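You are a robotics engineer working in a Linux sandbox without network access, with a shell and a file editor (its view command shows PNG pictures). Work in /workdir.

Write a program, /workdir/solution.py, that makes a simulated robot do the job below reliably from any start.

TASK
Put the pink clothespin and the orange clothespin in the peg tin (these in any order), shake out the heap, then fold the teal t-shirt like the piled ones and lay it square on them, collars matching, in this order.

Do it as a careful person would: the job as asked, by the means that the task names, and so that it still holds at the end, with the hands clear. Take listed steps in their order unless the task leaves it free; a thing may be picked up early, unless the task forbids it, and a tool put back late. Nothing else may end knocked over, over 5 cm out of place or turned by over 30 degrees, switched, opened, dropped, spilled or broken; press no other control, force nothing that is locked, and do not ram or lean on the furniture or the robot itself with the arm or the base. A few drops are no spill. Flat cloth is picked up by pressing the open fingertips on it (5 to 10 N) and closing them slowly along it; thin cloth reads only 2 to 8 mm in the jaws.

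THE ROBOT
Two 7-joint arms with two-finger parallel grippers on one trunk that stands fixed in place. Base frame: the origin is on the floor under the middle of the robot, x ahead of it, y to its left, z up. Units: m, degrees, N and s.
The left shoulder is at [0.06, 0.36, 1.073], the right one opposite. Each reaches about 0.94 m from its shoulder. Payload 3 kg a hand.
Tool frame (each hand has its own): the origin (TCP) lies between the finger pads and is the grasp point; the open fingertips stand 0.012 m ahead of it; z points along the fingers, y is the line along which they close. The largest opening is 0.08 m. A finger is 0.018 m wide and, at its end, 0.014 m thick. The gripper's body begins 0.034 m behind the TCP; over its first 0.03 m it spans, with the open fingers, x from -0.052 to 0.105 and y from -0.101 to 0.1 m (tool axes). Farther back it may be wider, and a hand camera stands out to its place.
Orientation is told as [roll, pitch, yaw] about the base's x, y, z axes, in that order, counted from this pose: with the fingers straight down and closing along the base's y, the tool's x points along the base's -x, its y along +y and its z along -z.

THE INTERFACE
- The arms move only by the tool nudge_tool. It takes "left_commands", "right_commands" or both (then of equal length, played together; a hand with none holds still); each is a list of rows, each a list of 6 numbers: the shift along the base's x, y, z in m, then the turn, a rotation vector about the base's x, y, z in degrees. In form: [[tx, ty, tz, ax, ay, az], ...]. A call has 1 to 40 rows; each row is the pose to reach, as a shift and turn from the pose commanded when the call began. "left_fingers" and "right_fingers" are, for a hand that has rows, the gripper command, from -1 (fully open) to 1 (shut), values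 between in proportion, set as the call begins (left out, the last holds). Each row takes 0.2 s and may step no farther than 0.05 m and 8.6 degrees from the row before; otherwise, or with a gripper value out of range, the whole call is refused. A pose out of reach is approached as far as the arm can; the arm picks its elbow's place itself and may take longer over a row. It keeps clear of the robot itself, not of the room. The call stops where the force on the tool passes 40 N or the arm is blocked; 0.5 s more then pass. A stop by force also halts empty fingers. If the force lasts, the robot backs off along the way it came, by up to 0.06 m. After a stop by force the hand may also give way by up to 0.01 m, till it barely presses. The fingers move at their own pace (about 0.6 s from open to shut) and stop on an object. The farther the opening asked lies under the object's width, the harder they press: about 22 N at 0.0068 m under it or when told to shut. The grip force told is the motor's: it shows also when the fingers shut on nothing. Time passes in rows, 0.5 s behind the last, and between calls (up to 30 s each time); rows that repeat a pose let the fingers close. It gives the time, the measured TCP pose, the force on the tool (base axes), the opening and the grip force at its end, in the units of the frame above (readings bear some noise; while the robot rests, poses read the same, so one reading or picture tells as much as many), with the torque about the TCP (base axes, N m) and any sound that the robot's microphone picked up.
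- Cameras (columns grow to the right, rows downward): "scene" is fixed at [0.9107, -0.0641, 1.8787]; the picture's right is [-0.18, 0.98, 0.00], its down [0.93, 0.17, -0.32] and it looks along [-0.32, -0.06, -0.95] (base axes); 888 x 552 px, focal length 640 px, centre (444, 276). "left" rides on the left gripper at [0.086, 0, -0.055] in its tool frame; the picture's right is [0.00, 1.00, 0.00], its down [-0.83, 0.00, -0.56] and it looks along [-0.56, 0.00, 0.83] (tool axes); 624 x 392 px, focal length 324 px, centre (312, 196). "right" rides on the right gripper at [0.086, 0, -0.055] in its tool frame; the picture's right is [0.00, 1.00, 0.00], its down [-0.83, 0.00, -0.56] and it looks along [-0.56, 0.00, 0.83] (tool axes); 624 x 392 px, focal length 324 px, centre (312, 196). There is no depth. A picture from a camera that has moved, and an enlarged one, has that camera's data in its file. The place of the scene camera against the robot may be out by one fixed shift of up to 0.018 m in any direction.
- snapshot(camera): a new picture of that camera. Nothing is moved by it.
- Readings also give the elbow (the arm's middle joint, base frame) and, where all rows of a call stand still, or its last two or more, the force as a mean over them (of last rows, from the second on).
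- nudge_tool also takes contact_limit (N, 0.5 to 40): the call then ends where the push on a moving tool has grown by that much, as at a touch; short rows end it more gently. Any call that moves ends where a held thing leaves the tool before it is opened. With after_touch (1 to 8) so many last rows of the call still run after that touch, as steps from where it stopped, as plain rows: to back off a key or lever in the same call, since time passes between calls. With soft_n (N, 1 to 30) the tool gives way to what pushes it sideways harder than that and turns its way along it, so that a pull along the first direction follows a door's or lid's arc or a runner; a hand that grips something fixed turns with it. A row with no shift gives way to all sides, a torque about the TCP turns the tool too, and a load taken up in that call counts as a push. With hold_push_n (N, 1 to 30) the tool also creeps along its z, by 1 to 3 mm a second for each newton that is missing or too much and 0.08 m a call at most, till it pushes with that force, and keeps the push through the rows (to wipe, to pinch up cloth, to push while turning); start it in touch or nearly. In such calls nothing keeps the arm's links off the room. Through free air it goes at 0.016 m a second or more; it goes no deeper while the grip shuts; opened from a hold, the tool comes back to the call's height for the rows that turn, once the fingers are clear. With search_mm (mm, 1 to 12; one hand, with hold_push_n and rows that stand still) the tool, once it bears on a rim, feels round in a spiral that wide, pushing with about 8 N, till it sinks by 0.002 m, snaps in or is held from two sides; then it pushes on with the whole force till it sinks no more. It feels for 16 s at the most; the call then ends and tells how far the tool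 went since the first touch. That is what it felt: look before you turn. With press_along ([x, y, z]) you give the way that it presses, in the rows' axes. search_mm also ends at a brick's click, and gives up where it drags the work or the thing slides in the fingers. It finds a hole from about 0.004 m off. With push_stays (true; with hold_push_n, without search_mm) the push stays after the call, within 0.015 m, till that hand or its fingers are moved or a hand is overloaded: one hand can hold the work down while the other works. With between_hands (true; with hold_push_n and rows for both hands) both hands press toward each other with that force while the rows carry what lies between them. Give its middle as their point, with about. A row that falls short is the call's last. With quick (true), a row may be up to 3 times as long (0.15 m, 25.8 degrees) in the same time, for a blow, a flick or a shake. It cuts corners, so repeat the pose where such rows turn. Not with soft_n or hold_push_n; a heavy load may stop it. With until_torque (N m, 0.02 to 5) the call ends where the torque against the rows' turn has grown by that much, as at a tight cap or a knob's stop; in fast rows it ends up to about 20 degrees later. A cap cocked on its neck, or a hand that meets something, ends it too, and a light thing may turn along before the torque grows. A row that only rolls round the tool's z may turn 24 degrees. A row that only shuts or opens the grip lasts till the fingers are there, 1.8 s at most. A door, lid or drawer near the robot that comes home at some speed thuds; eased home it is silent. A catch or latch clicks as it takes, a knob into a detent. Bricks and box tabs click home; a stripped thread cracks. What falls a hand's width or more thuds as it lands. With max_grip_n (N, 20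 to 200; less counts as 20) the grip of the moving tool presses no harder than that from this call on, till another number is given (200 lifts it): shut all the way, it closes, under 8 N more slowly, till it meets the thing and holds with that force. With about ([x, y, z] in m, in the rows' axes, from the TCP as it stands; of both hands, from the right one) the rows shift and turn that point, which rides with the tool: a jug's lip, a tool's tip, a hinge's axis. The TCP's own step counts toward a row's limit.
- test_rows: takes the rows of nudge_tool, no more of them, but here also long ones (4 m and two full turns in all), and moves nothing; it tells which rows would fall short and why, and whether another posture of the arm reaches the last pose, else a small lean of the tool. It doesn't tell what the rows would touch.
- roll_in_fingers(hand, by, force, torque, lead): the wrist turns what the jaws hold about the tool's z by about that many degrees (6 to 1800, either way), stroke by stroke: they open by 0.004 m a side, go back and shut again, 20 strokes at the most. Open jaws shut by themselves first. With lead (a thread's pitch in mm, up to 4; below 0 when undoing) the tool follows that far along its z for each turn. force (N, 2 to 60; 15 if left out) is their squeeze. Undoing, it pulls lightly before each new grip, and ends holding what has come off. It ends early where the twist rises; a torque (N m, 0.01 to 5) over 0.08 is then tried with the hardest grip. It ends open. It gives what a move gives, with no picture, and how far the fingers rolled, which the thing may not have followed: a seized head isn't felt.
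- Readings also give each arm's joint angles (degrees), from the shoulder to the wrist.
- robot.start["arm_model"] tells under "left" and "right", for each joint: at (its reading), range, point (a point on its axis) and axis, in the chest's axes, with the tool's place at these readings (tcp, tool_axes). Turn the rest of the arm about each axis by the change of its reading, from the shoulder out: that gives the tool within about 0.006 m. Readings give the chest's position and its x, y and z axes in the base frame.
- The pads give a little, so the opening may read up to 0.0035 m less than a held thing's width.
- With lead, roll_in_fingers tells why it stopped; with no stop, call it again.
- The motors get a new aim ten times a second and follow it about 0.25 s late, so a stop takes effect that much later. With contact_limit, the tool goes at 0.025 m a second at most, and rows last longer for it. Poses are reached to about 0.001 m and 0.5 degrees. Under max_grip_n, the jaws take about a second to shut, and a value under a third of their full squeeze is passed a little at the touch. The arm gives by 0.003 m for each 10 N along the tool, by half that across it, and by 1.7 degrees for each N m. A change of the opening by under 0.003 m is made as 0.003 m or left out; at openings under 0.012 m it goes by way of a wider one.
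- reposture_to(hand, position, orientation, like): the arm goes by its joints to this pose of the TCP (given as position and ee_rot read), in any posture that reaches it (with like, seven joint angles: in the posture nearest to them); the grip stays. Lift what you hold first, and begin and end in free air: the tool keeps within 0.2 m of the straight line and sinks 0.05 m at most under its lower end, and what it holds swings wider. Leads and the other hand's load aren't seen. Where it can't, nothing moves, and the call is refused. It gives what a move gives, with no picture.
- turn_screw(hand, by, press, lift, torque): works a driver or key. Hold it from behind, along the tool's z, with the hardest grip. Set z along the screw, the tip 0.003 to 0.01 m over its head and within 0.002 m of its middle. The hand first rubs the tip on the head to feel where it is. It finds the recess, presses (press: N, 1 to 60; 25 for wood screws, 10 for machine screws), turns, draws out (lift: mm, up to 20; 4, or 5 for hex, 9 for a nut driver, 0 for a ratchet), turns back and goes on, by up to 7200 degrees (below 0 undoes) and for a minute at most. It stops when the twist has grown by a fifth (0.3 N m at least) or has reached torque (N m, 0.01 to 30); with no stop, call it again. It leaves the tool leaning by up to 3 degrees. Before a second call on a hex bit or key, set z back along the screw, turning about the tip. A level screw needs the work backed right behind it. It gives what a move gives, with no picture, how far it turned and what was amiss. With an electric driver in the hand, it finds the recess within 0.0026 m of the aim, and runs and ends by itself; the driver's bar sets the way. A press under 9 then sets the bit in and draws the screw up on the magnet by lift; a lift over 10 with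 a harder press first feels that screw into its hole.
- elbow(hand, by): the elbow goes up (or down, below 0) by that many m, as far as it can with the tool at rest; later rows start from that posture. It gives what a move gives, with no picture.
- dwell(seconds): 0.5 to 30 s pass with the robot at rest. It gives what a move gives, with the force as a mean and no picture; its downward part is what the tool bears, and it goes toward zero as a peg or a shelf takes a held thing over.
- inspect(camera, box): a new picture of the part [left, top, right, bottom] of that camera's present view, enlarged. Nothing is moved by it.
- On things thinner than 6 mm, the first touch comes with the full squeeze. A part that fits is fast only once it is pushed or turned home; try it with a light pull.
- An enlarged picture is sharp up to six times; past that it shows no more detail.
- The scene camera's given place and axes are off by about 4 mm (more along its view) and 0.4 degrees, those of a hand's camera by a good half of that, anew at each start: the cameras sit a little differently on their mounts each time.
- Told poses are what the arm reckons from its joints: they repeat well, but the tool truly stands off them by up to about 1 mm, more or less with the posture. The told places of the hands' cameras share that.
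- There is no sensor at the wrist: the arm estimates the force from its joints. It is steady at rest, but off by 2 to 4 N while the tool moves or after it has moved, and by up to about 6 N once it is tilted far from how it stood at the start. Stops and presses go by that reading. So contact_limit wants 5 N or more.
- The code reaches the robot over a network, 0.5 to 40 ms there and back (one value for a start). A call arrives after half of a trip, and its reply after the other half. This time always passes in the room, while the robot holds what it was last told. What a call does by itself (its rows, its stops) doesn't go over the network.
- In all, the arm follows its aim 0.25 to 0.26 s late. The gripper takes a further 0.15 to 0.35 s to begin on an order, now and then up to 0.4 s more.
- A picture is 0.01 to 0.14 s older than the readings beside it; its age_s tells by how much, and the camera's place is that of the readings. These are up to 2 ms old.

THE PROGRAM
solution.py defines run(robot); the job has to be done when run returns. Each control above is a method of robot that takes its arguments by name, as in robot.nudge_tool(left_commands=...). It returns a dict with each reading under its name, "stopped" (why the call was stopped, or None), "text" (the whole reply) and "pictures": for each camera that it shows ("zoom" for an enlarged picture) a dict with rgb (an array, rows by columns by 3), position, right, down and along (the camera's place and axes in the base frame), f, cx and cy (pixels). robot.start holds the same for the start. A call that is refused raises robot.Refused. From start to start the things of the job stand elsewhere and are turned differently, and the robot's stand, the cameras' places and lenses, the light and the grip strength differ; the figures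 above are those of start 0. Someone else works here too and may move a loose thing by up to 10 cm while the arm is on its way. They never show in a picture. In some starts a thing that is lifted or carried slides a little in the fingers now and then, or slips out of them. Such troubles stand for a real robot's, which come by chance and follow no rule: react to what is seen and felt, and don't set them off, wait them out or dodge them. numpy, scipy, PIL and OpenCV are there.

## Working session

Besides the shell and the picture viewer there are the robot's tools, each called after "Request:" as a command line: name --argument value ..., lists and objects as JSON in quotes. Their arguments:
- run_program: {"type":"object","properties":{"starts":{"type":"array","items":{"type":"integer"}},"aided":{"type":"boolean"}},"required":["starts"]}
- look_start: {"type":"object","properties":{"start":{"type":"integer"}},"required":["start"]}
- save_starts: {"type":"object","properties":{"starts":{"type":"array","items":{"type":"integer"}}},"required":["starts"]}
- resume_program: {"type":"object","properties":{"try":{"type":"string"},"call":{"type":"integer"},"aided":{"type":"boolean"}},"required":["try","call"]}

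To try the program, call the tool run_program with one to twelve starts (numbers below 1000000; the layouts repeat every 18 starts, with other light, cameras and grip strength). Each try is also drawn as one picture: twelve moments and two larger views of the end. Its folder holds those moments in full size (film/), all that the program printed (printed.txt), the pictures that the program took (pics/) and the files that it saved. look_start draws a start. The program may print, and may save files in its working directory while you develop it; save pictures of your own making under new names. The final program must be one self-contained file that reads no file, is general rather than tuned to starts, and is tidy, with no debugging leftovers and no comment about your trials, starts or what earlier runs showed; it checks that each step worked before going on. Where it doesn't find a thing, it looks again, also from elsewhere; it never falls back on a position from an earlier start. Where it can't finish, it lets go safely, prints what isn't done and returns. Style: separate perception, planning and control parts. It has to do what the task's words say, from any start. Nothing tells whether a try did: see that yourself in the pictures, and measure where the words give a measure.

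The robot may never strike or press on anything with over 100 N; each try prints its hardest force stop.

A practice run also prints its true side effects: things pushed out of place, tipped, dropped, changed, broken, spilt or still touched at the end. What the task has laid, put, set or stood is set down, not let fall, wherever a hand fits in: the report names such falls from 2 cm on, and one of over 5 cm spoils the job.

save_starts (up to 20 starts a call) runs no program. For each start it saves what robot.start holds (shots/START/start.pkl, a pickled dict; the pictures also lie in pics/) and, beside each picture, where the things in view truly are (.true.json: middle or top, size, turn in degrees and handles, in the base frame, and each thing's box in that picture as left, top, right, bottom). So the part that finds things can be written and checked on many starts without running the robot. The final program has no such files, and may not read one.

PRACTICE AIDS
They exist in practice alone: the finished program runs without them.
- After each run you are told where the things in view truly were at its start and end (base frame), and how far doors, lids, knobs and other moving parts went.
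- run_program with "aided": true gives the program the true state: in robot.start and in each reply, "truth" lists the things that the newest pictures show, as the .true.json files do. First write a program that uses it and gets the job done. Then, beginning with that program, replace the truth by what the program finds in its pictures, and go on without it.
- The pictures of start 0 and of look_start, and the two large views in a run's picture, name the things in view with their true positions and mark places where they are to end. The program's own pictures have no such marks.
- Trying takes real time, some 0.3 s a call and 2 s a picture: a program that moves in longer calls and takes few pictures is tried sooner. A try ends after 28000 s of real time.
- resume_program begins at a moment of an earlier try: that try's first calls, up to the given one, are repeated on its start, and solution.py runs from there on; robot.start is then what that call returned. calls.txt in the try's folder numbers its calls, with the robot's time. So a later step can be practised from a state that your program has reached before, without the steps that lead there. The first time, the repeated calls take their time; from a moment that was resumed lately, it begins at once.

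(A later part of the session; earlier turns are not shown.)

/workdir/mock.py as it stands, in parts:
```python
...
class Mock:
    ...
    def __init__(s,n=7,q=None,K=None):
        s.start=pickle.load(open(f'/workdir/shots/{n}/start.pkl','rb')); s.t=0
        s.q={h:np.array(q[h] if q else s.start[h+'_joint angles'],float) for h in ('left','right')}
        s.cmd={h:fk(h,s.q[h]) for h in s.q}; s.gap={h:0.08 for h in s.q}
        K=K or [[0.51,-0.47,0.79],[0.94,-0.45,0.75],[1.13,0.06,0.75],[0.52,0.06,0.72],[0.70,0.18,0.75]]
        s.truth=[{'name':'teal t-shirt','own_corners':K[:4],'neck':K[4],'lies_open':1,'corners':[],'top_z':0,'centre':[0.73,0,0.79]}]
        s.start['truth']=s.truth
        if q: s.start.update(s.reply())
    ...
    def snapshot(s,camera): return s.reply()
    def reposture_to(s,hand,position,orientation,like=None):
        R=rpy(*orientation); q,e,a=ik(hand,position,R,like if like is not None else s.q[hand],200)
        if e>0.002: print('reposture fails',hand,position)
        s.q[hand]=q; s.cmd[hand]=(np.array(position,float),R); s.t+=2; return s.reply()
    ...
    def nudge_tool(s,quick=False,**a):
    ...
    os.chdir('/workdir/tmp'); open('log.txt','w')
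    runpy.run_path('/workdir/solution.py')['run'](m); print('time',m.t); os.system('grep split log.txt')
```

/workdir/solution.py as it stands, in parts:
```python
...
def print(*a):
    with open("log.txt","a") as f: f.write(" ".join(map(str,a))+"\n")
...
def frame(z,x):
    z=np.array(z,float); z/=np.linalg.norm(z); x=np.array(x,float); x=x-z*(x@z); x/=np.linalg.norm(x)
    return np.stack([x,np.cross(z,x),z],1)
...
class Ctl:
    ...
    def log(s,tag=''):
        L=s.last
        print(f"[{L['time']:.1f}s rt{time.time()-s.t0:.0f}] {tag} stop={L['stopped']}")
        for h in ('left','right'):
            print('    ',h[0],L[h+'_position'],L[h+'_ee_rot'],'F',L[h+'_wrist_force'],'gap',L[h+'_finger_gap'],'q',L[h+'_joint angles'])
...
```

View /workdir/tmp/a.jpg

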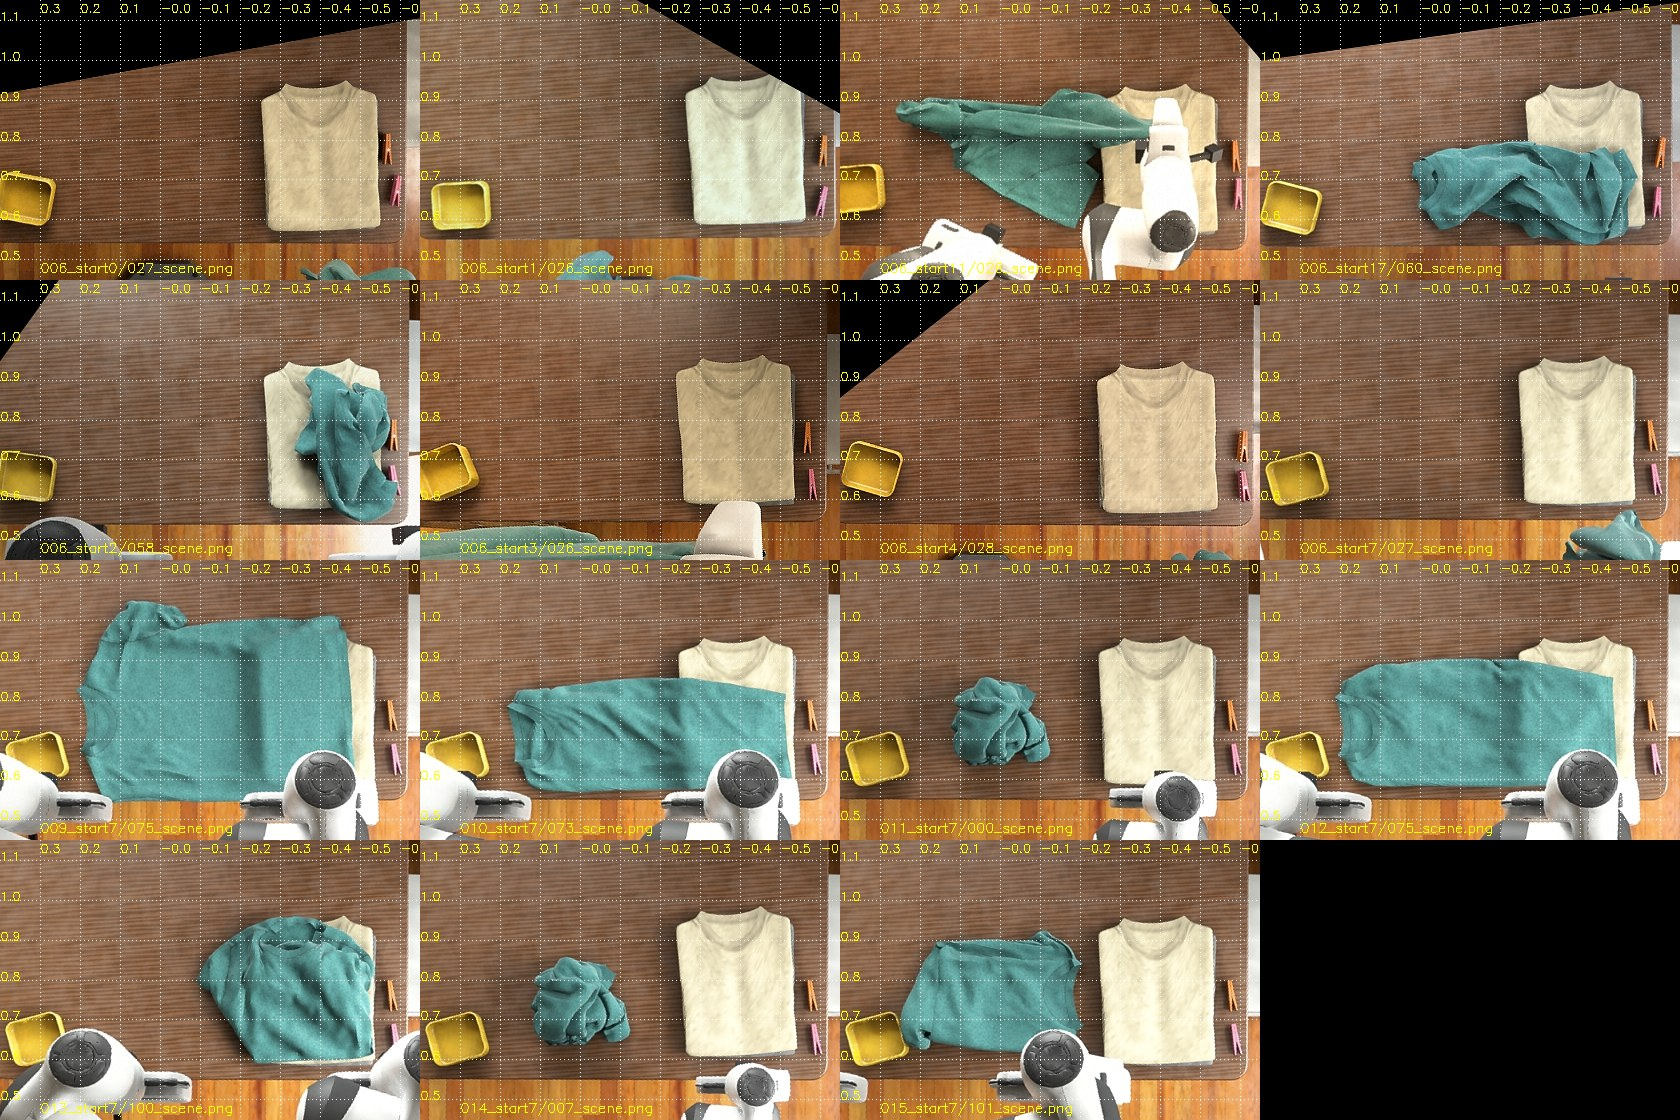

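```bash
cd /workdir && python3 - <<'E'
import pickle,json
for n in range(18):
    s=pickle.load(open(f'shots/{n}/start.pkl','rb'))
    T={t['name']:t for t in json.load(open(f'shots/{n}/pics/000_scene.true.json'))['things']}
    f=lambda k,a='centre': (T[k][a][:2],T[k].get('yaw')) if k in T else None
    print(n,s['left_position'],s['left_ee_rot'][2],s['right_position'],s['right_ee_rot'][2],f('peg tin inside','top'),f('folded beige t-shirt'),f('teal t-shirt')[0])
print(s.keys()); print(s['arm_model']['left']['range'])
E
cat runs/016_start7/calls.txt | tail -5; cat runs/014_start7/solution.py | sed -n '/^def run/,$p'
```

```text
0 [0.5046, 0.1084, 1.1282] 0.0 [0.4436, -0.267, 1.0641] 0.2 ([0.658, 0.321], -101.0) ([0.765, -0.399], -87.0) [0.724, 0.005]
1 [0.6081, 0.0428, 1.1158] 0.0 [0.4324, -0.3504, 1.0741] 0.0 ([0.631, 0.297], -87.0) ([0.765, -0.399], -87.0) [0.724, 0.005]
2 [0.5667, 0.1061, 1.07] 0.0 [0.2883, -0.7124, 1.0521] -0.1 ([0.659, 0.321], -98.0) None [0.736, -0.025]
3 [0.6719, 0.1152, 1.0894] 0.0 [0.5436, -0.4106, 1.0714] 0.0 ([0.659, 0.318], -68.0) ([0.765, -0.399], -87.0) [0.724, 0.005]
4 [0.3334, 0.0429, 1.1211] 0.1 [0.4685, -0.3028, 1.0923] 0.0 ([0.682, 0.314], -106.0) ([0.76, -0.366], -88.0) [0.736, -0.025]
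5 [0.4792, 0.0798, 1.0335] 0.1 [0.5765, -0.36, 1.0798] 0.0 ([0.679, 0.298], -84.0) ([0.765, -0.399], -87.0) [0.736, -0.025]
6 [0.4814, 0.0614, 1.0292] 0.0 [0.4611, -0.4084, 1.1314] 0.0 ([0.672, 0.308], -85.0) None [0.736, -0.025]
7 [0.4078, 0.0447, 1.0752] 0.0 [0.5458, -0.3736, 1.0574] 0.0 ([0.639, 0.294], -74.0) ([0.762, -0.393], -88.0) [0.724, 0.005]
8 [0.5684, 0.1079, 1.0236] 0.0 [0.4108, -0.3221, 1.1244] -0.1 ([0.678, 0.317], -120.0) None [0.736, -0.025]
9 [0.4058, 0.0589, 1.0538] -0.1 [0.4863, -0.3701, 1.0394] 0.0 ([0.645, 0.303], -101.0) ([0.753, -0.388], -87.0) [0.724, 0.005]
10 [0.4815, 0.0589, 1.0399] 0.0 [0.4946, -0.3049, 1.0428] 0.0 ([0.654, 0.312], -109.0) ([0.765, -0.399], -87.0) [0.736, -0.025]
11 [0.3344, 0.0331, 1.1182] 0.0 [0.4957, -0.453, 1.1214] -0.1 ([0.684, 0.337], -84.0) ([0.765, -0.399], -87.0) [0.736, -0.025]
12 [0.4837, 0.0357, 1.0423] 0.0 [0.4974, -0.4284, 1.0629] 0.0 ([0.665, 0.298], -97.0) ([0.765, -0.399], -87.0) [0.724, 0.005]
13 [0.4057, 0.0612, 1.0945] 0.0 [0.5336, -0.3445, 1.1048] 0.2 ([0.657, 0.295], -120.0) ([0.765, -0.399], -87.0) [0.736, -0.025]
14 [0.524, 0.029, 1.1066] 0.1 [0.4384, -0.3526, 1.0747] 0.2 ([0.673, 0.291], -62.0) ([0.765, -0.399], -87.0) [0.736, -0.025]
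15 [0.5711, 0.1062, 1.125] 0.0 [0.5599, -0.3952, 1.1011] 0.0 ([0.655, 0.338], -92.0) ([0.765, -0.399], -87.0) [0.736, -0.025]
16 [0.4077, 0.0482, 1.1049] 0.0 [0.2852, -0.7143, 1.073] 0.0 ([0.654, 0.303], -72.0) None [0.736, -0.025]
17 [0.6441, 0.129, 1.0905] 0.0 [0.4559, -0.2872, 1.1282] 0.0 ([0.642, 0.323], -105.0) None [0.736, -0.025]
dict_keys(['stopped', 'text', 'time', 'left_position', 'left_ee_rot', 'left_wrist_force', 'left_ft_torque', 'left_finger_gap', 'left_gripper_force', 'left_joint angles', 'left_elbow', 'right_position', 'right_ee_rot', 'right_wrist_force', 'right_ft_torque', 'right_finger_gap', 'right_gripper_force', 'right_joint angles', 'right_elbow', 'chest position', 'chest axes', 'pictures', 'arm_model'])
[[-164.0, 164.0], [-99.0, 99.0], [-164.0, 164.0], [6.0, 174.0], [-164.0, 164.0], [-33.0, 179.0], [-209.0, 119.0]]
88 146.5 s reposture_to
89 148.6 s nudge_tool
90 148.6 s snapshot
91 148.7 s snapshot
92 148.7 s snapshot
def run(robot):
    c=Ctl(robot)
    def rep():
        r=robot.snapshot(camera='scene')
        print('   PILE',[(t['name'],t['centre'],t['yaw']) for t in r['truth'] if 'folded' in t['name']])
    rep(); R=rpy(0,0,0)
    c.move('left',[0.5,0.3,1.2])
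    c.path({'right':[([0.53,-0.39,0.9],R),([0.552,-0.39,0.768],R)]},fingers={'right':-1})
    c.move('right',[0.585,-0.39,0.768],contact_limit=12,tag='push'); print(c.last['text'][-300:])
    c.move('right',[0.53,-0.39,0.9]); rep()
```

```bash
mkdir -p /workdir/src && cd /workdir/src && cat > a_head.py <<'E'
"""Put two clothespins in the peg tin, shake out a t-shirt, fold it and lay it on the pile.

Lengths are in metres, angles in degrees, and places in the robot's base frame.
"""
from dataclasses import dataclass

import cv2
import numpy as np
from scipy import ndimage, optimize
from scipy.spatial.transform import Rotation

LEFT, RIGHT = "left", "right"
HANDS = (LEFT, RIGHT)
SHOULDER = {LEFT: np.array([0.06, 0.36]), RIGHT: np.array([0.06, -0.36])}
TABLE = 0.75                # height of the table top
FINGERTIP = 0.012           # the fingertips stand this far ahead of the tool's origin


class Trouble(Exception):
    """A step did not turn out as it should."""


# ---------------------------------------------------------------------------------------------
# Geometry
# ---------------------------------------------------------------------------------------------

FINGERS_DOWN = np.diag([-1.0, 1.0, -1.0])


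def heading(angle):
    """Unit vector in the table's plane."""
    return np.array([np.cos(np.radians(angle)), np.sin(np.radians(angle))])


def bearing(vector):
    return float(np.degrees(np.arctan2(vector[1], vector[0])))


def nearest_turn(angle, wanted, period=360.0):
    """The angle, moved by whole periods to lie nearest to the wanted one."""
    return wanted + (angle - wanted + period / 2) % period - period / 2


def at(xy, z):
    return np.array([xy[0], xy[1], z], float)


def tool(yaw=0.0, lean=0.0, towards=None):
    """Fingers down and turned by yaw, their tips then swung by lean towards a bearing."""
    x, y = heading(yaw if towards is None else towards)
    swing = Rotation.from_rotvec(lean * np.array([y, -x, 0.0]), degrees=True)
    return (swing * Rotation.from_euler("z", yaw, degrees=True)).as_matrix() @ FINGERS_DOWN


@dataclass
class Place:
    """A point of the table's plane with a direction: ahead along it, and left across it."""
    centre: np.ndarray
    angle: float

    def point(self, ahead, left=0.0):
        return (self.centre + np.multiply.outer(ahead, heading(self.angle))
                + np.multiply.outer(left, heading(self.angle + 90)))

    def local(self, points):
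        offset = np.asarray(points) - self.centre
        return np.stack([offset @ heading(self.angle), offset @ heading(self.angle + 90)], -1)


E
cat > d_control.py <<'E'
# ---------------------------------------------------------------------------------------------
# Control
# ---------------------------------------------------------------------------------------------

class Arms:
    """Moves the hands through poses (position, rotation) and keeps the newest readings."""

    MAX_ROWS = 40
    MAX_STEP, MAX_TURN = 0.048, 8.2

    def __init__(self, robot):
        self.robot = robot
        self.reading = robot.start
        self.aim = {hand: self.pose(hand) for hand in HANDS}

    def position(self, hand):
        return np.array(self.reading[hand + "_position"])

    def pose(self, hand):
        turn = Rotation.from_euler("xyz", self.reading[hand + "_ee_rot"], degrees=True)
        return self.position(hand), turn.as_matrix() @ FINGERS_DOWN

    def gap(self, hand):
        return self.reading[hand + "_finger_gap"]

    def spread(self):
        return float(np.linalg.norm(self.position(LEFT) - self.position(RIGHT)))

    def picture(self, camera):
        return self.robot.snapshot(camera=camera)["pictures"][camera]

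    def move(self, ways, gaps=None, step=None, rest=0, **options):
        """Go through each hand's poses together; None keeps a position or a rotation.

        Gives the reason why the robot stopped on the way, or None.
        """
        rows = self._rows(ways, step, 3 if options.get("quick") else 1)
        rows += rows[-1:] * rest
        for hand, gap in (gaps or {}).items():
            options[hand + "_fingers"] = float(np.clip(1 - gap / 0.04, -1, 1))
        for first in range(0, len(rows), self.MAX_ROWS):
            part = rows[first:first + self.MAX_ROWS]
            commands = {hand + "_commands": [self._command(hand, row[hand]) for row in part] for hand in ways}
            self.reading = self.robot.nudge_tool(**commands, **options)
            for hand in ways:
                missed = np.linalg.norm(part[-1][hand][0] - self.position(hand)) > 0.006
                gave_way = missed or self.reading["stopped"] or "hold_push_n" in options
                self.aim[hand] = self.pose(hand) if gave_way else part[-1][hand]
            if self.reading["stopped"]:
                break
        return self.reading["stopped"]

    def travel(self, ways, gaps=None, **options):
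        """A move that is meant to run to its end."""
        stopped = self.move(ways, gaps, **options)
        if stopped:
            raise Trouble(f"a move was stopped ({stopped})")

    def stay(self, hands, rows=1, gaps=None, **options):
        return self.move({hand: [(None, None)] for hand in hands}, gaps, rest=rows - 1, **options)

    def set_gap(self, hands, gap, **options):
        self.stay(hands, 2, dict.fromkeys(hands, gap), **options)

    def reposture(self, hand, pose, joints):
        position, rotation = pose
        orientation = Rotation.from_matrix(rotation @ FINGERS_DOWN).as_euler("xyz", degrees=True)
        self.reading = self.robot.reposture_to(hand=hand, position=[float(v) for v in position],
                                               orientation=orientation.tolist(), like=[float(v) for v in joints])
        self.aim[hand] = self.pose(hand)

    def _rows(self, ways, step, pace):
        rows, now = [], dict(self.aim)
        step = step or self.MAX_STEP * pace
        for goals in zip(*ways.values()):
            legs, count = {}, 1
            for hand, (position, rotation) in zip(ways, goals):
                start, turned = now[hand]
                position = start if position is None else np.asarray(position, float)
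                rotation = turned if rotation is None else rotation
                turn = Rotation.from_matrix(rotation @ turned.T).as_rotvec(degrees=True)
                legs[hand] = start, turned, position - start, turn
                count = max(count, np.linalg.norm(position - start) / step,
                            np.linalg.norm(turn) / (self.MAX_TURN * pace))
                now[hand] = position, rotation
            count = int(np.ceil(count - 1e-6))
            for share in np.arange(1, count + 1) / count:
                rows.append({hand: (start + share * shift,
                                    Rotation.from_rotvec(share * turn, degrees=True).as_matrix() @ turned)
                             for hand, (start, turned, shift, turn) in legs.items()})
        return rows

    def _command(self, hand, pose):
        start, turned = self.aim[hand]
        turn = Rotation.from_matrix(pose[1] @ turned.T).as_rotvec(degrees=True)
        return np.r_[pose[0] - start, turn].tolist()


E
cat > dbg.py <<'E'

# ===== development shim =====
import time as _time, sys as _sys, json as _json, traceback as _tb
STARTX={0.5046:0,0.6081:1,0.5667:2,0.6719:3,0.3334:4,0.4792:5,0.4814:6,0.4078:7,0.5684:8,0.4058:9,0.4815:10,0.3344:11,0.4837:12,0.4057:13,0.524:14,0.5711:15,0.4077:16,0.6441:17}
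def note(*a):
    with open("log.txt","a") as f: f.write(" ".join(str(np.round(x,4).tolist()) if isinstance(x,(np.ndarray,float)) else str(x) for x in a)+"\n")
class Spy:
    def __init__(s,r):
        s.r=r; s.start=r.start; s.Refused=r.Refused; s.t0=_time.time(); s.truth=r.start.get('truth',[]); s.n=0
        x=r.start['left_position'][0]; s.layout=STARTX[min(STARTX,key=lambda k:abs(k-x))]
    def __getattr__(s,name):
        def call(**k):
            L=getattr(s.r,name)(**k); s.n+=1
            f=_sys._getframe(1); who=[]
            while f and len(who)<2:
                if f.f_code.co_name not in ('move','travel','stay','set_gap','picture','reposture','<dictcomp>','<listcomp>'): who.append(f"{f.f_code.co_name}:{f.f_lineno}")
                f=f.f_back
            if name in('snapshot','inspect'):
                s.truth=L.get('truth',s.truth)
                note(f"#{s.n} PIC {k['camera']} {who[0]}",_json.dumps([{a:t[a] for a in t if a in('name','centre','top','yaw','own_corners','neck','top_z','lies_open','corners')} for t in L.get('truth',[])]))
            else:
                note(f"#{s.n} [{L['time']:.1f}s rt{_time.time()-s.t0:.0f}] {' '.join(who)} stop={L['stopped']}")
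                for h in HANDS: note('    ',h[0],L[h+'_position'],L[h+'_ee_rot'],'F',L[h+'_wrist_force'],'gap',L[h+'_finger_gap'],'q',L[h+'_joint angles'])
            return L
        return call
    def thing(s,name): return next((t for t in s.truth if name in t['name']),None)
_run=run
def run(robot):
    try: _run(Spy(robot))
    except Exception: note(_tb.format_exc()); print(_tb.format_exc()[-300:])
E
cat > x1.py <<'E'
def side_poses(pile, out, z=TABLE+0.011+FINGERTIP):
    th=pile.angle
    return {LEFT:(at(pile.point(-0.150,0.143+0.016+out),z),tool(th-23,20)),
            RIGHT:(at(pile.point(-0.125,-0.143-0.007-out),z),tool(th+90,15))}
def shift_pile(arms,a,b,mode):
    up=np.array([0,0,0.13])
    P=side_poses(a,0.018); Q=side_poses(a,-0.012)
    arms.travel({h:[(P[h][0]+up,P[h][1]),P[h]] for h in HANDS},{LEFT:0.004,RIGHT:0.05})
    if mode==0:
        arms.move({h:[side_poses(a,0.004)[h]] for h in HANDS})
        arms.stay(HANDS,5,hold_push_n=8,between_hands=True)
    else:
        arms.move({h:[side_poses(a,0.006)[h]] for h in HANDS})
        arms.move({h:[Q[h]] for h in HANDS},contact_limit=7)
    held={h:(a.local(arms.aim[h][0][:2]),arms.aim[h][0][2],arms.aim[h][1]) for h in HANDS}
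    W={h:[] for h in HANDS}
    for s in np.linspace(0,1,13)[1:]:
        p=Place(a.centre+s*(b.centre-a.centre),a.angle+s*(b.angle-a.angle))
        pivot=a.point(-0.15,0.16)+s*(b.point(-0.15,0.16)-a.point(-0.15,0.16)); p.centre=p.centre+pivot-p.point(-0.15,0.16)
        for h in HANDS:
            W[h].append((at(p.point(*held[h][0]),held[h][1]),Rotation.from_euler('z',p.angle-a.angle,degrees=True).as_matrix()@held[h][2]))
    arms.move(W,**(dict(hold_push_n=8,between_hands=True) if mode<2 else {}))
    P=side_poses(b,0.025)
    arms.travel({h:[P[h],(P[h][0]+up,None)] for h in HANDS})
def run(robot):
    arms=Arms(robot); n=robot.layout
    survey={LEFT:[((0.52,0.16,1.25),tool(0,-10))],RIGHT:[((0.52,-0.36,1.25),tool(0,-10))]}
    arms.travel(survey,quick=True,rest=1)
    T={}
    def look(c):
        arms.picture(c); T.update({t['name']:t for t in robot.truth})
    for c in ('scene',LEFT,RIGHT): look(c)
    arms.travel({RIGHT:[((0.62,-0.57,1.0),tool())],LEFT:[((0.56,0.36,1.05),tool())]},quick=True,rest=1); look(RIGHT); look(LEFT)
    def pick(h,name):
        for k in range(2):
            t=T[name]; yaw=nearest_turn(t['yaw']+90,0,180); p=np.array(t['centre'][:2])
            arms.travel({h:[(at(p,0.87),tool(yaw))]},{h:0.032},rest=1)
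            if k==0: look(h)
        arms.travel({h:[(at(p,0.81),None)]})
        arms.move({h:[(at(p,0.765),None)]},contact_limit=8)
        arms.set_gap([h],0,max_grip_n=20)
        arms.travel({h:[(at(p,0.95),None)]})
    for i,name in enumerate(('pink clothespin','orange clothespin')):
        pick(RIGHT,name)
        spot=(0.60,0.16)
        arms.travel({RIGHT:[(at(spot,0.97),tool()),(at(spot,0.79),None)],LEFT:[((0.45,0.55,1.1),tool()),(None,None)]})
        look(RIGHT)
        arms.move({RIGHT:[(at(spot,0.764),None)]},contact_limit=6)
        arms.set_gap([RIGHT],0.032)
        arms.travel({RIGHT:[(at(spot,0.97),None),((0.62,-0.57,1.0),tool())]}); look(RIGHT)
        arms.travel({LEFT:[((0.56,0.24,1.0),tool())]},rest=1); look(LEFT)
        pick(LEFT,name)
        t=T['peg tin inside']; tin=Place(np.array(t['top'][:2]),nearest_turn(t['yaw']+90,0,180))
        p=tin.point(0,0.021*(1-2*i))
        arms.travel({LEFT:[(at(p,0.95),tool(tin.angle))]},rest=1); look(LEFT)
        arms.travel({LEFT:[(at(p,0.81),None)]})
        arms.move({LEFT:[(at(p,0.768),None)]},contact_limit=6)
        arms.set_gap([LEFT],0.026)
        arms.travel({LEFT:[(at(p,0.9),None),((0.56,0.33,1.0),tool())]},rest=1); look(LEFT)
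    arms.travel({RIGHT:[((0.60,-0.40,1.15),tool())],LEFT:[((0.58,0.0,1.15),tool())]},quick=True,rest=1); look(RIGHT); look(LEFT)
    t=T['folded beige t-shirt']; a=Place(np.array(t['centre'][:2]),t['yaw']+90); b=Place(np.array([0.665,-0.445]),-45.0)
    shift_pile(arms,a,b,n%3)
    arms.travel({RIGHT:[((0.52,-0.44,1.15),tool())],LEFT:[((0.58,0.0,1.15),tool())]},quick=True,rest=1); look(RIGHT); look(LEFT)
    t=T['folded beige t-shirt']; b=Place(np.array(t['centre'][:2]),t['yaw']+90); print(b)
    shift_pile(arms,b,a,n%3)
    arms.travel({RIGHT:[((0.60,-0.40,1.15),tool())],LEFT:[((0.58,0.0,1.15),tool())]},quick=True,rest=1); look(RIGHT)
E
cd /workdir && cat src/a_head.py src/d_control.py src/x1.py src/dbg.py > solution.py && python3 - <<'E'
import re
s=open('/workdir/mock.py').read()
s=s.replace("s.start['truth']=s.truth","import json; s.truth+=[t for t in json.load(open(f'/workdir/shots/{n}/pics/000_scene.true.json'))['things'] if 'teal' not in t['name']]; s.start['truth']=s.truth")
s=s.replace("os.system('grep split log.txt')","os.system('grep -A30 Traceback log.txt')")
open('/workdir/mock.py','w').write(s)
E
python3 mock.py 0; grep -A2 shift_pile tmp/log.txt | cut -c1-170 | head -40
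```

```text
call 14 left short 0.284 dq 40 [ 0.677 -0.593  0.87 ] [57. 80.  0. 20. -0. 66. 49.]
call 15 left short 0.566 dq 0 [ 0.83  -0.832  0.863] [57. 80.  0. 20. -0. 66. 49.]
call 16 left short 0.835 dq 1 [ 0.984 -1.069  0.796] [57. 83.  0. 20. -0. 58. 49.]
call 17 left short 1.098 dq 1 [ 1.129 -1.293  0.703] [57. 86.  0. 20. -0. 50. 49.]
call 18 left short 1.097 dq 1 [ 1.129 -1.293  0.703] [57. 86.  0. 20. -0. 50. 49.]
call 19 left short 1.333 dq 1 [ 1.269 -1.508  0.816] [57. 83.  0. 20. -0. 48. 49.]
call 20 left short 1.299 dq 2 [ 1.385 -0.778  0.884] [44. 79. -5. 20. -0. 72. 31.]
call 21 left short 0.880 dq 2 [ 1.358 -0.241  0.809] [ 32.  82. -13.  20.  -0.  78.  14.]
call 22 left short 0.596 dq 1 [1.236 0.095 0.742] [ 23.  87. -20.  20.  -0.  81.   4.]
call 23 left short 0.428 dq 1 [1.236 0.095 0.742] [ 22.  87. -21.  20.  -0.  81.   3.]
call 24 left short 0.397 dq 6 [0.977 0.239 0.963] [ 10.  72.  -6.  20.   0. 102.   8.]
call 31 left short 0.155 dq 26 [0.624 0.525 1.123] [ -4.  12. -12.  94.  -3.  84. -14.]
call 36 left short 0.305 dq 37 [ 0.78 -0.57  0.87] [52. 73.  0. 36. -0. 51. 52.]
call 37 left short 0.610 dq 0 [ 0.967 -0.812  0.859] [52. 73.  0. 36. -0. 51. 52.]
call 38 left short 0.902 dq 2 [ 1.154 -1.054  0.788] [52. 75.  0. 36. -0. 42. 52.]
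call 39 left short 1.191 dq 1 [ 1.331 -1.282  0.687] [52. 78.  0. 36. -0. 35. 52.]
call 40 left short 1.191 dq 0 [ 1.331 -1.282  0.687] [52. 78.  0. 36. -0. 34. 52.]
call 41 left short 1.452 dq 0 [ 1.503 -1.505  0.791] [52. 75.  0. 36. -0. 32. 52.]
call 42 left short 1.417 dq 2 [ 1.541 -0.847  0.844] [ 45.  73. -12.  36.  -0.  53.  28.]
call 43 left short 1.011 dq 2 [ 1.461 -0.361  0.775] [ 39.  77. -23.  36.  -0.  59.  13.]
call 44 left short 0.708 dq 1 [ 1.309 -0.041  0.717] [ 34.  82. -30.  36.  -0.  66.   5.]
call 45 left short 0.513 dq 1 [ 1.309 -0.041  0.717] [ 34.  83. -31.  36.  -0.  66.   5.]
call 46 left short 0.479 dq 8 [1.042 0.158 0.944] [14. 65. -3. 36. -0. 96. 11.]
call 47 left short 0.222 dq 8 [ 0.838 -0.054  1.176] [ 22.  50.  10.  36.  -0. 103.  32.]
call 48 left short 0.157 dq 3 [ 0.745 -0.3    0.835] [49. 74. -9. 36. -0. 59. 27.]
call 49 left short 0.093 dq 5 [ 0.685 -0.321  0.767] [ 53.  80. -10.  36.  -0.  50.  33.]
call 50 left short 0.079 dq 0 [ 0.685 -0.321  0.767] [ 53.  80. -10.  36.  -0.  50.  33.]
call 51 left short 0.093 dq 5 [ 0.731 -0.313  0.767] [ 45.  80.   1.  36.  -0.  45. -23.]
call 52 left short 0.089 dq 8 [ 0.755 -0.275  0.887] [ 38.  72.   9.  36.  -0.  55. -29.]
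call 53 left short 0.025 dq 23 [ 0.638 -0.052  1.149] [34. 33. -0. 60.  5. 90. 34.]
call 53 right short 0.000 dq 35 [ 0.52 -0.44  1.15] [-13. -17.   3. 125.   1.  72. -11.]
Place(centre=array([ 0.765, -0.399]), angle=3.0)
call 59 right short 0.000 dq 33 [ 0.6  -0.4   1.15] [ -1.  -4.  -4. 111.  -0.  73.  -4.]
time 114.90000000000003
#69 [95.6s rt4] shift_pile:175 run:229 stop=None
     l [0.6663, -0.2229, 0.8412] [3.46, -13.53, -20.78] F [0.0, 0.0, 0.0] gap 0.004 q [49.0, 74.0, -9.0, 36.0, -0.0, 59.0, 27.0]
     r [0.6485, -0.573, 0.7728] [-0.04, -14.91, 93.02] F [0.0, 0.0, 0.0] gap 0.05 q [-9.0, 43.0, -14.0, 101.0, 33.0, 47.0, -138.0]
#70 [96.5s rt5] shift_pile:177 run:229 stop=None
     l [0.6312, -0.2619, 0.7791] [1.03, -17.13, -19.85] F [0.0, 0.0, 0.0] gap 0.004 q [53.0, 80.0, -10.0, 36.0, -0.0, 50.0, 33.0]
     r [0.6478, -0.5591, 0.7728] [-0.04, -14.91, 93.02] F [0.0, 0.0, 0.0] gap 0.05 q [-8.0, 43.0, -14.0, 103.0, 33.0, 46.0, -138.0]
#71 [98.0s rt5] shift_pile:178 run:229 stop=None
     l [0.6312, -0.2619, 0.779] [1.03, -17.13, -19.85] F [0.0, 0.0, 0.0] gap 0.004 q [53.0, 80.0, -10.0, 36.0, -0.0, 50.0, 33.0]
     r [0.6478, -0.5591, 0.7728] [-0.04, -14.91, 93.02] F [0.0, 0.0, 0.0] gap 0.05 q [-8.0, 43.0, -14.0, 103.0, 33.0, 46.0, -138.0]
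#72 [100.9s rt5] shift_pile:189 run:229 stop=None
     l [0.6653, -0.247, 0.7826] [6.54, -17.98, -68.23] F [0.0, 0.0, 0.0] gap 0.004 q [45.0, 80.0, 1.0, 36.0, -0.0, 45.0, -23.0]
     r [0.4676, -0.465, 0.7728] [-0.04, -14.91, 45.02] F [0.0, 0.0, 0.0] gap 0.05 q [-4.0, 21.0, -6.0, 146.0, 73.0, 15.0, -125.0]
#73 [102.2s rt5] shift_pile:191 run:229 stop=None
     l [0.6973, -0.2234, 0.888] [0.83, -19.5, -68.1] F [0.0, 0.0, 0.0] gap 0.004 q [38.0, 72.0, 9.0, 36.0, -0.0, 55.0, -29.0]
     r [0.4529, -0.4803, 0.903] [0.0, -15.0, 45.0] F [0.0, 0.0, 0.0] gap 0.05 q [-1.0, -7.0, -17.0, 157.0, 28.0, 25.0, -88.0]
--
#77 [107.0s rt5] shift_pile:175 run:232 stop=None
     l [0.606, -0.2301, 0.773] [0.0, -20.01, -20.0] F [0.0, 0.0, 0.0] gap 0.004 q [50.0, 63.0, -3.0, 69.0, -13.0, 31.0, 40.0]
     r [0.649, -0.5733, 0.773] [0.0, -15.0, 93.0] F [0.0, 0.0, 0.0] gap 0.05 q [-22.0, 42.0, -1.0, 102.0, 21.0, 44.0, -131.0]
#78 [107.7s rt5] shift_pile:177 run:232 stop=None
     l [0.6067, -0.2441, 0.773] [0.0, -20.0, -20.0] F [0.0, 0.0, 0.0] gap 0.004 q [51.0, 66.0, -3.0, 64.0, -13.0, 33.0, 40.0]
     r [0.6482, -0.5593, 0.773] [0.0, -15.0, 93.0] F [0.0, 0.0, 0.0] gap 0.05 q [-21.0, 41.0, -1.0, 104.0, 21.0, 43.0, -130.0]
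#79 [109.2s rt5] shift_pile:178 run:232 stop=None
     l [0.6067, -0.2441, 0.773] [0.0, -20.0, -20.0] F [0.0, 0.0, 0.0] gap 0.004 q [51.0, 66.0, -3.0, 64.0, -13.0, 33.0, 40.0]
     r [0.6482, -0.5593, 0.773] [0.0, -15.0, 93.0] F [0.0, 0.0, 0.0] gap 0.05 q [-21.0, 41.0, -1.0, 104.0, 21.0, 43.0, -130.0]
#80 [112.1s rt5] shift_pile:189 run:232 stop=None
     l [0.6067, -0.2441, 0.773] [0.0, -20.0, -20.0] F [0.0, 0.0, 0.0] gap 0.004 q [51.0, 66.0, -3.0, 64.0, -13.0, 33.0, 40.0]
     r [0.6482, -0.5593, 0.773] [0.0, -15.0, 93.0] F [0.0, 0.0, 0.0] gap 0.05 q [-21.0, 41.0, -1.0, 104.0, 21.0, 43.0, -130.0]
#81 [113.4s rt5] shift_pile:191 run:232 stop=None
     l [0.6056, -0.2231, 0.903] [0.0, -20.0, -20.0] F [0.0, 0.0, 0.0] gap 0.004 q [50.0, 48.0, -2.0, 77.0, -12.0, 38.0, 37.0]
     r [0.6494, -0.5803, 0.903] [0.0, -15.0, 93.0] F [0.0, 0.0, 0.0] gap 0.05 q [-21.0, 29.0, -3.0, 103.0, 18.0, 57.0, -128.0]
```

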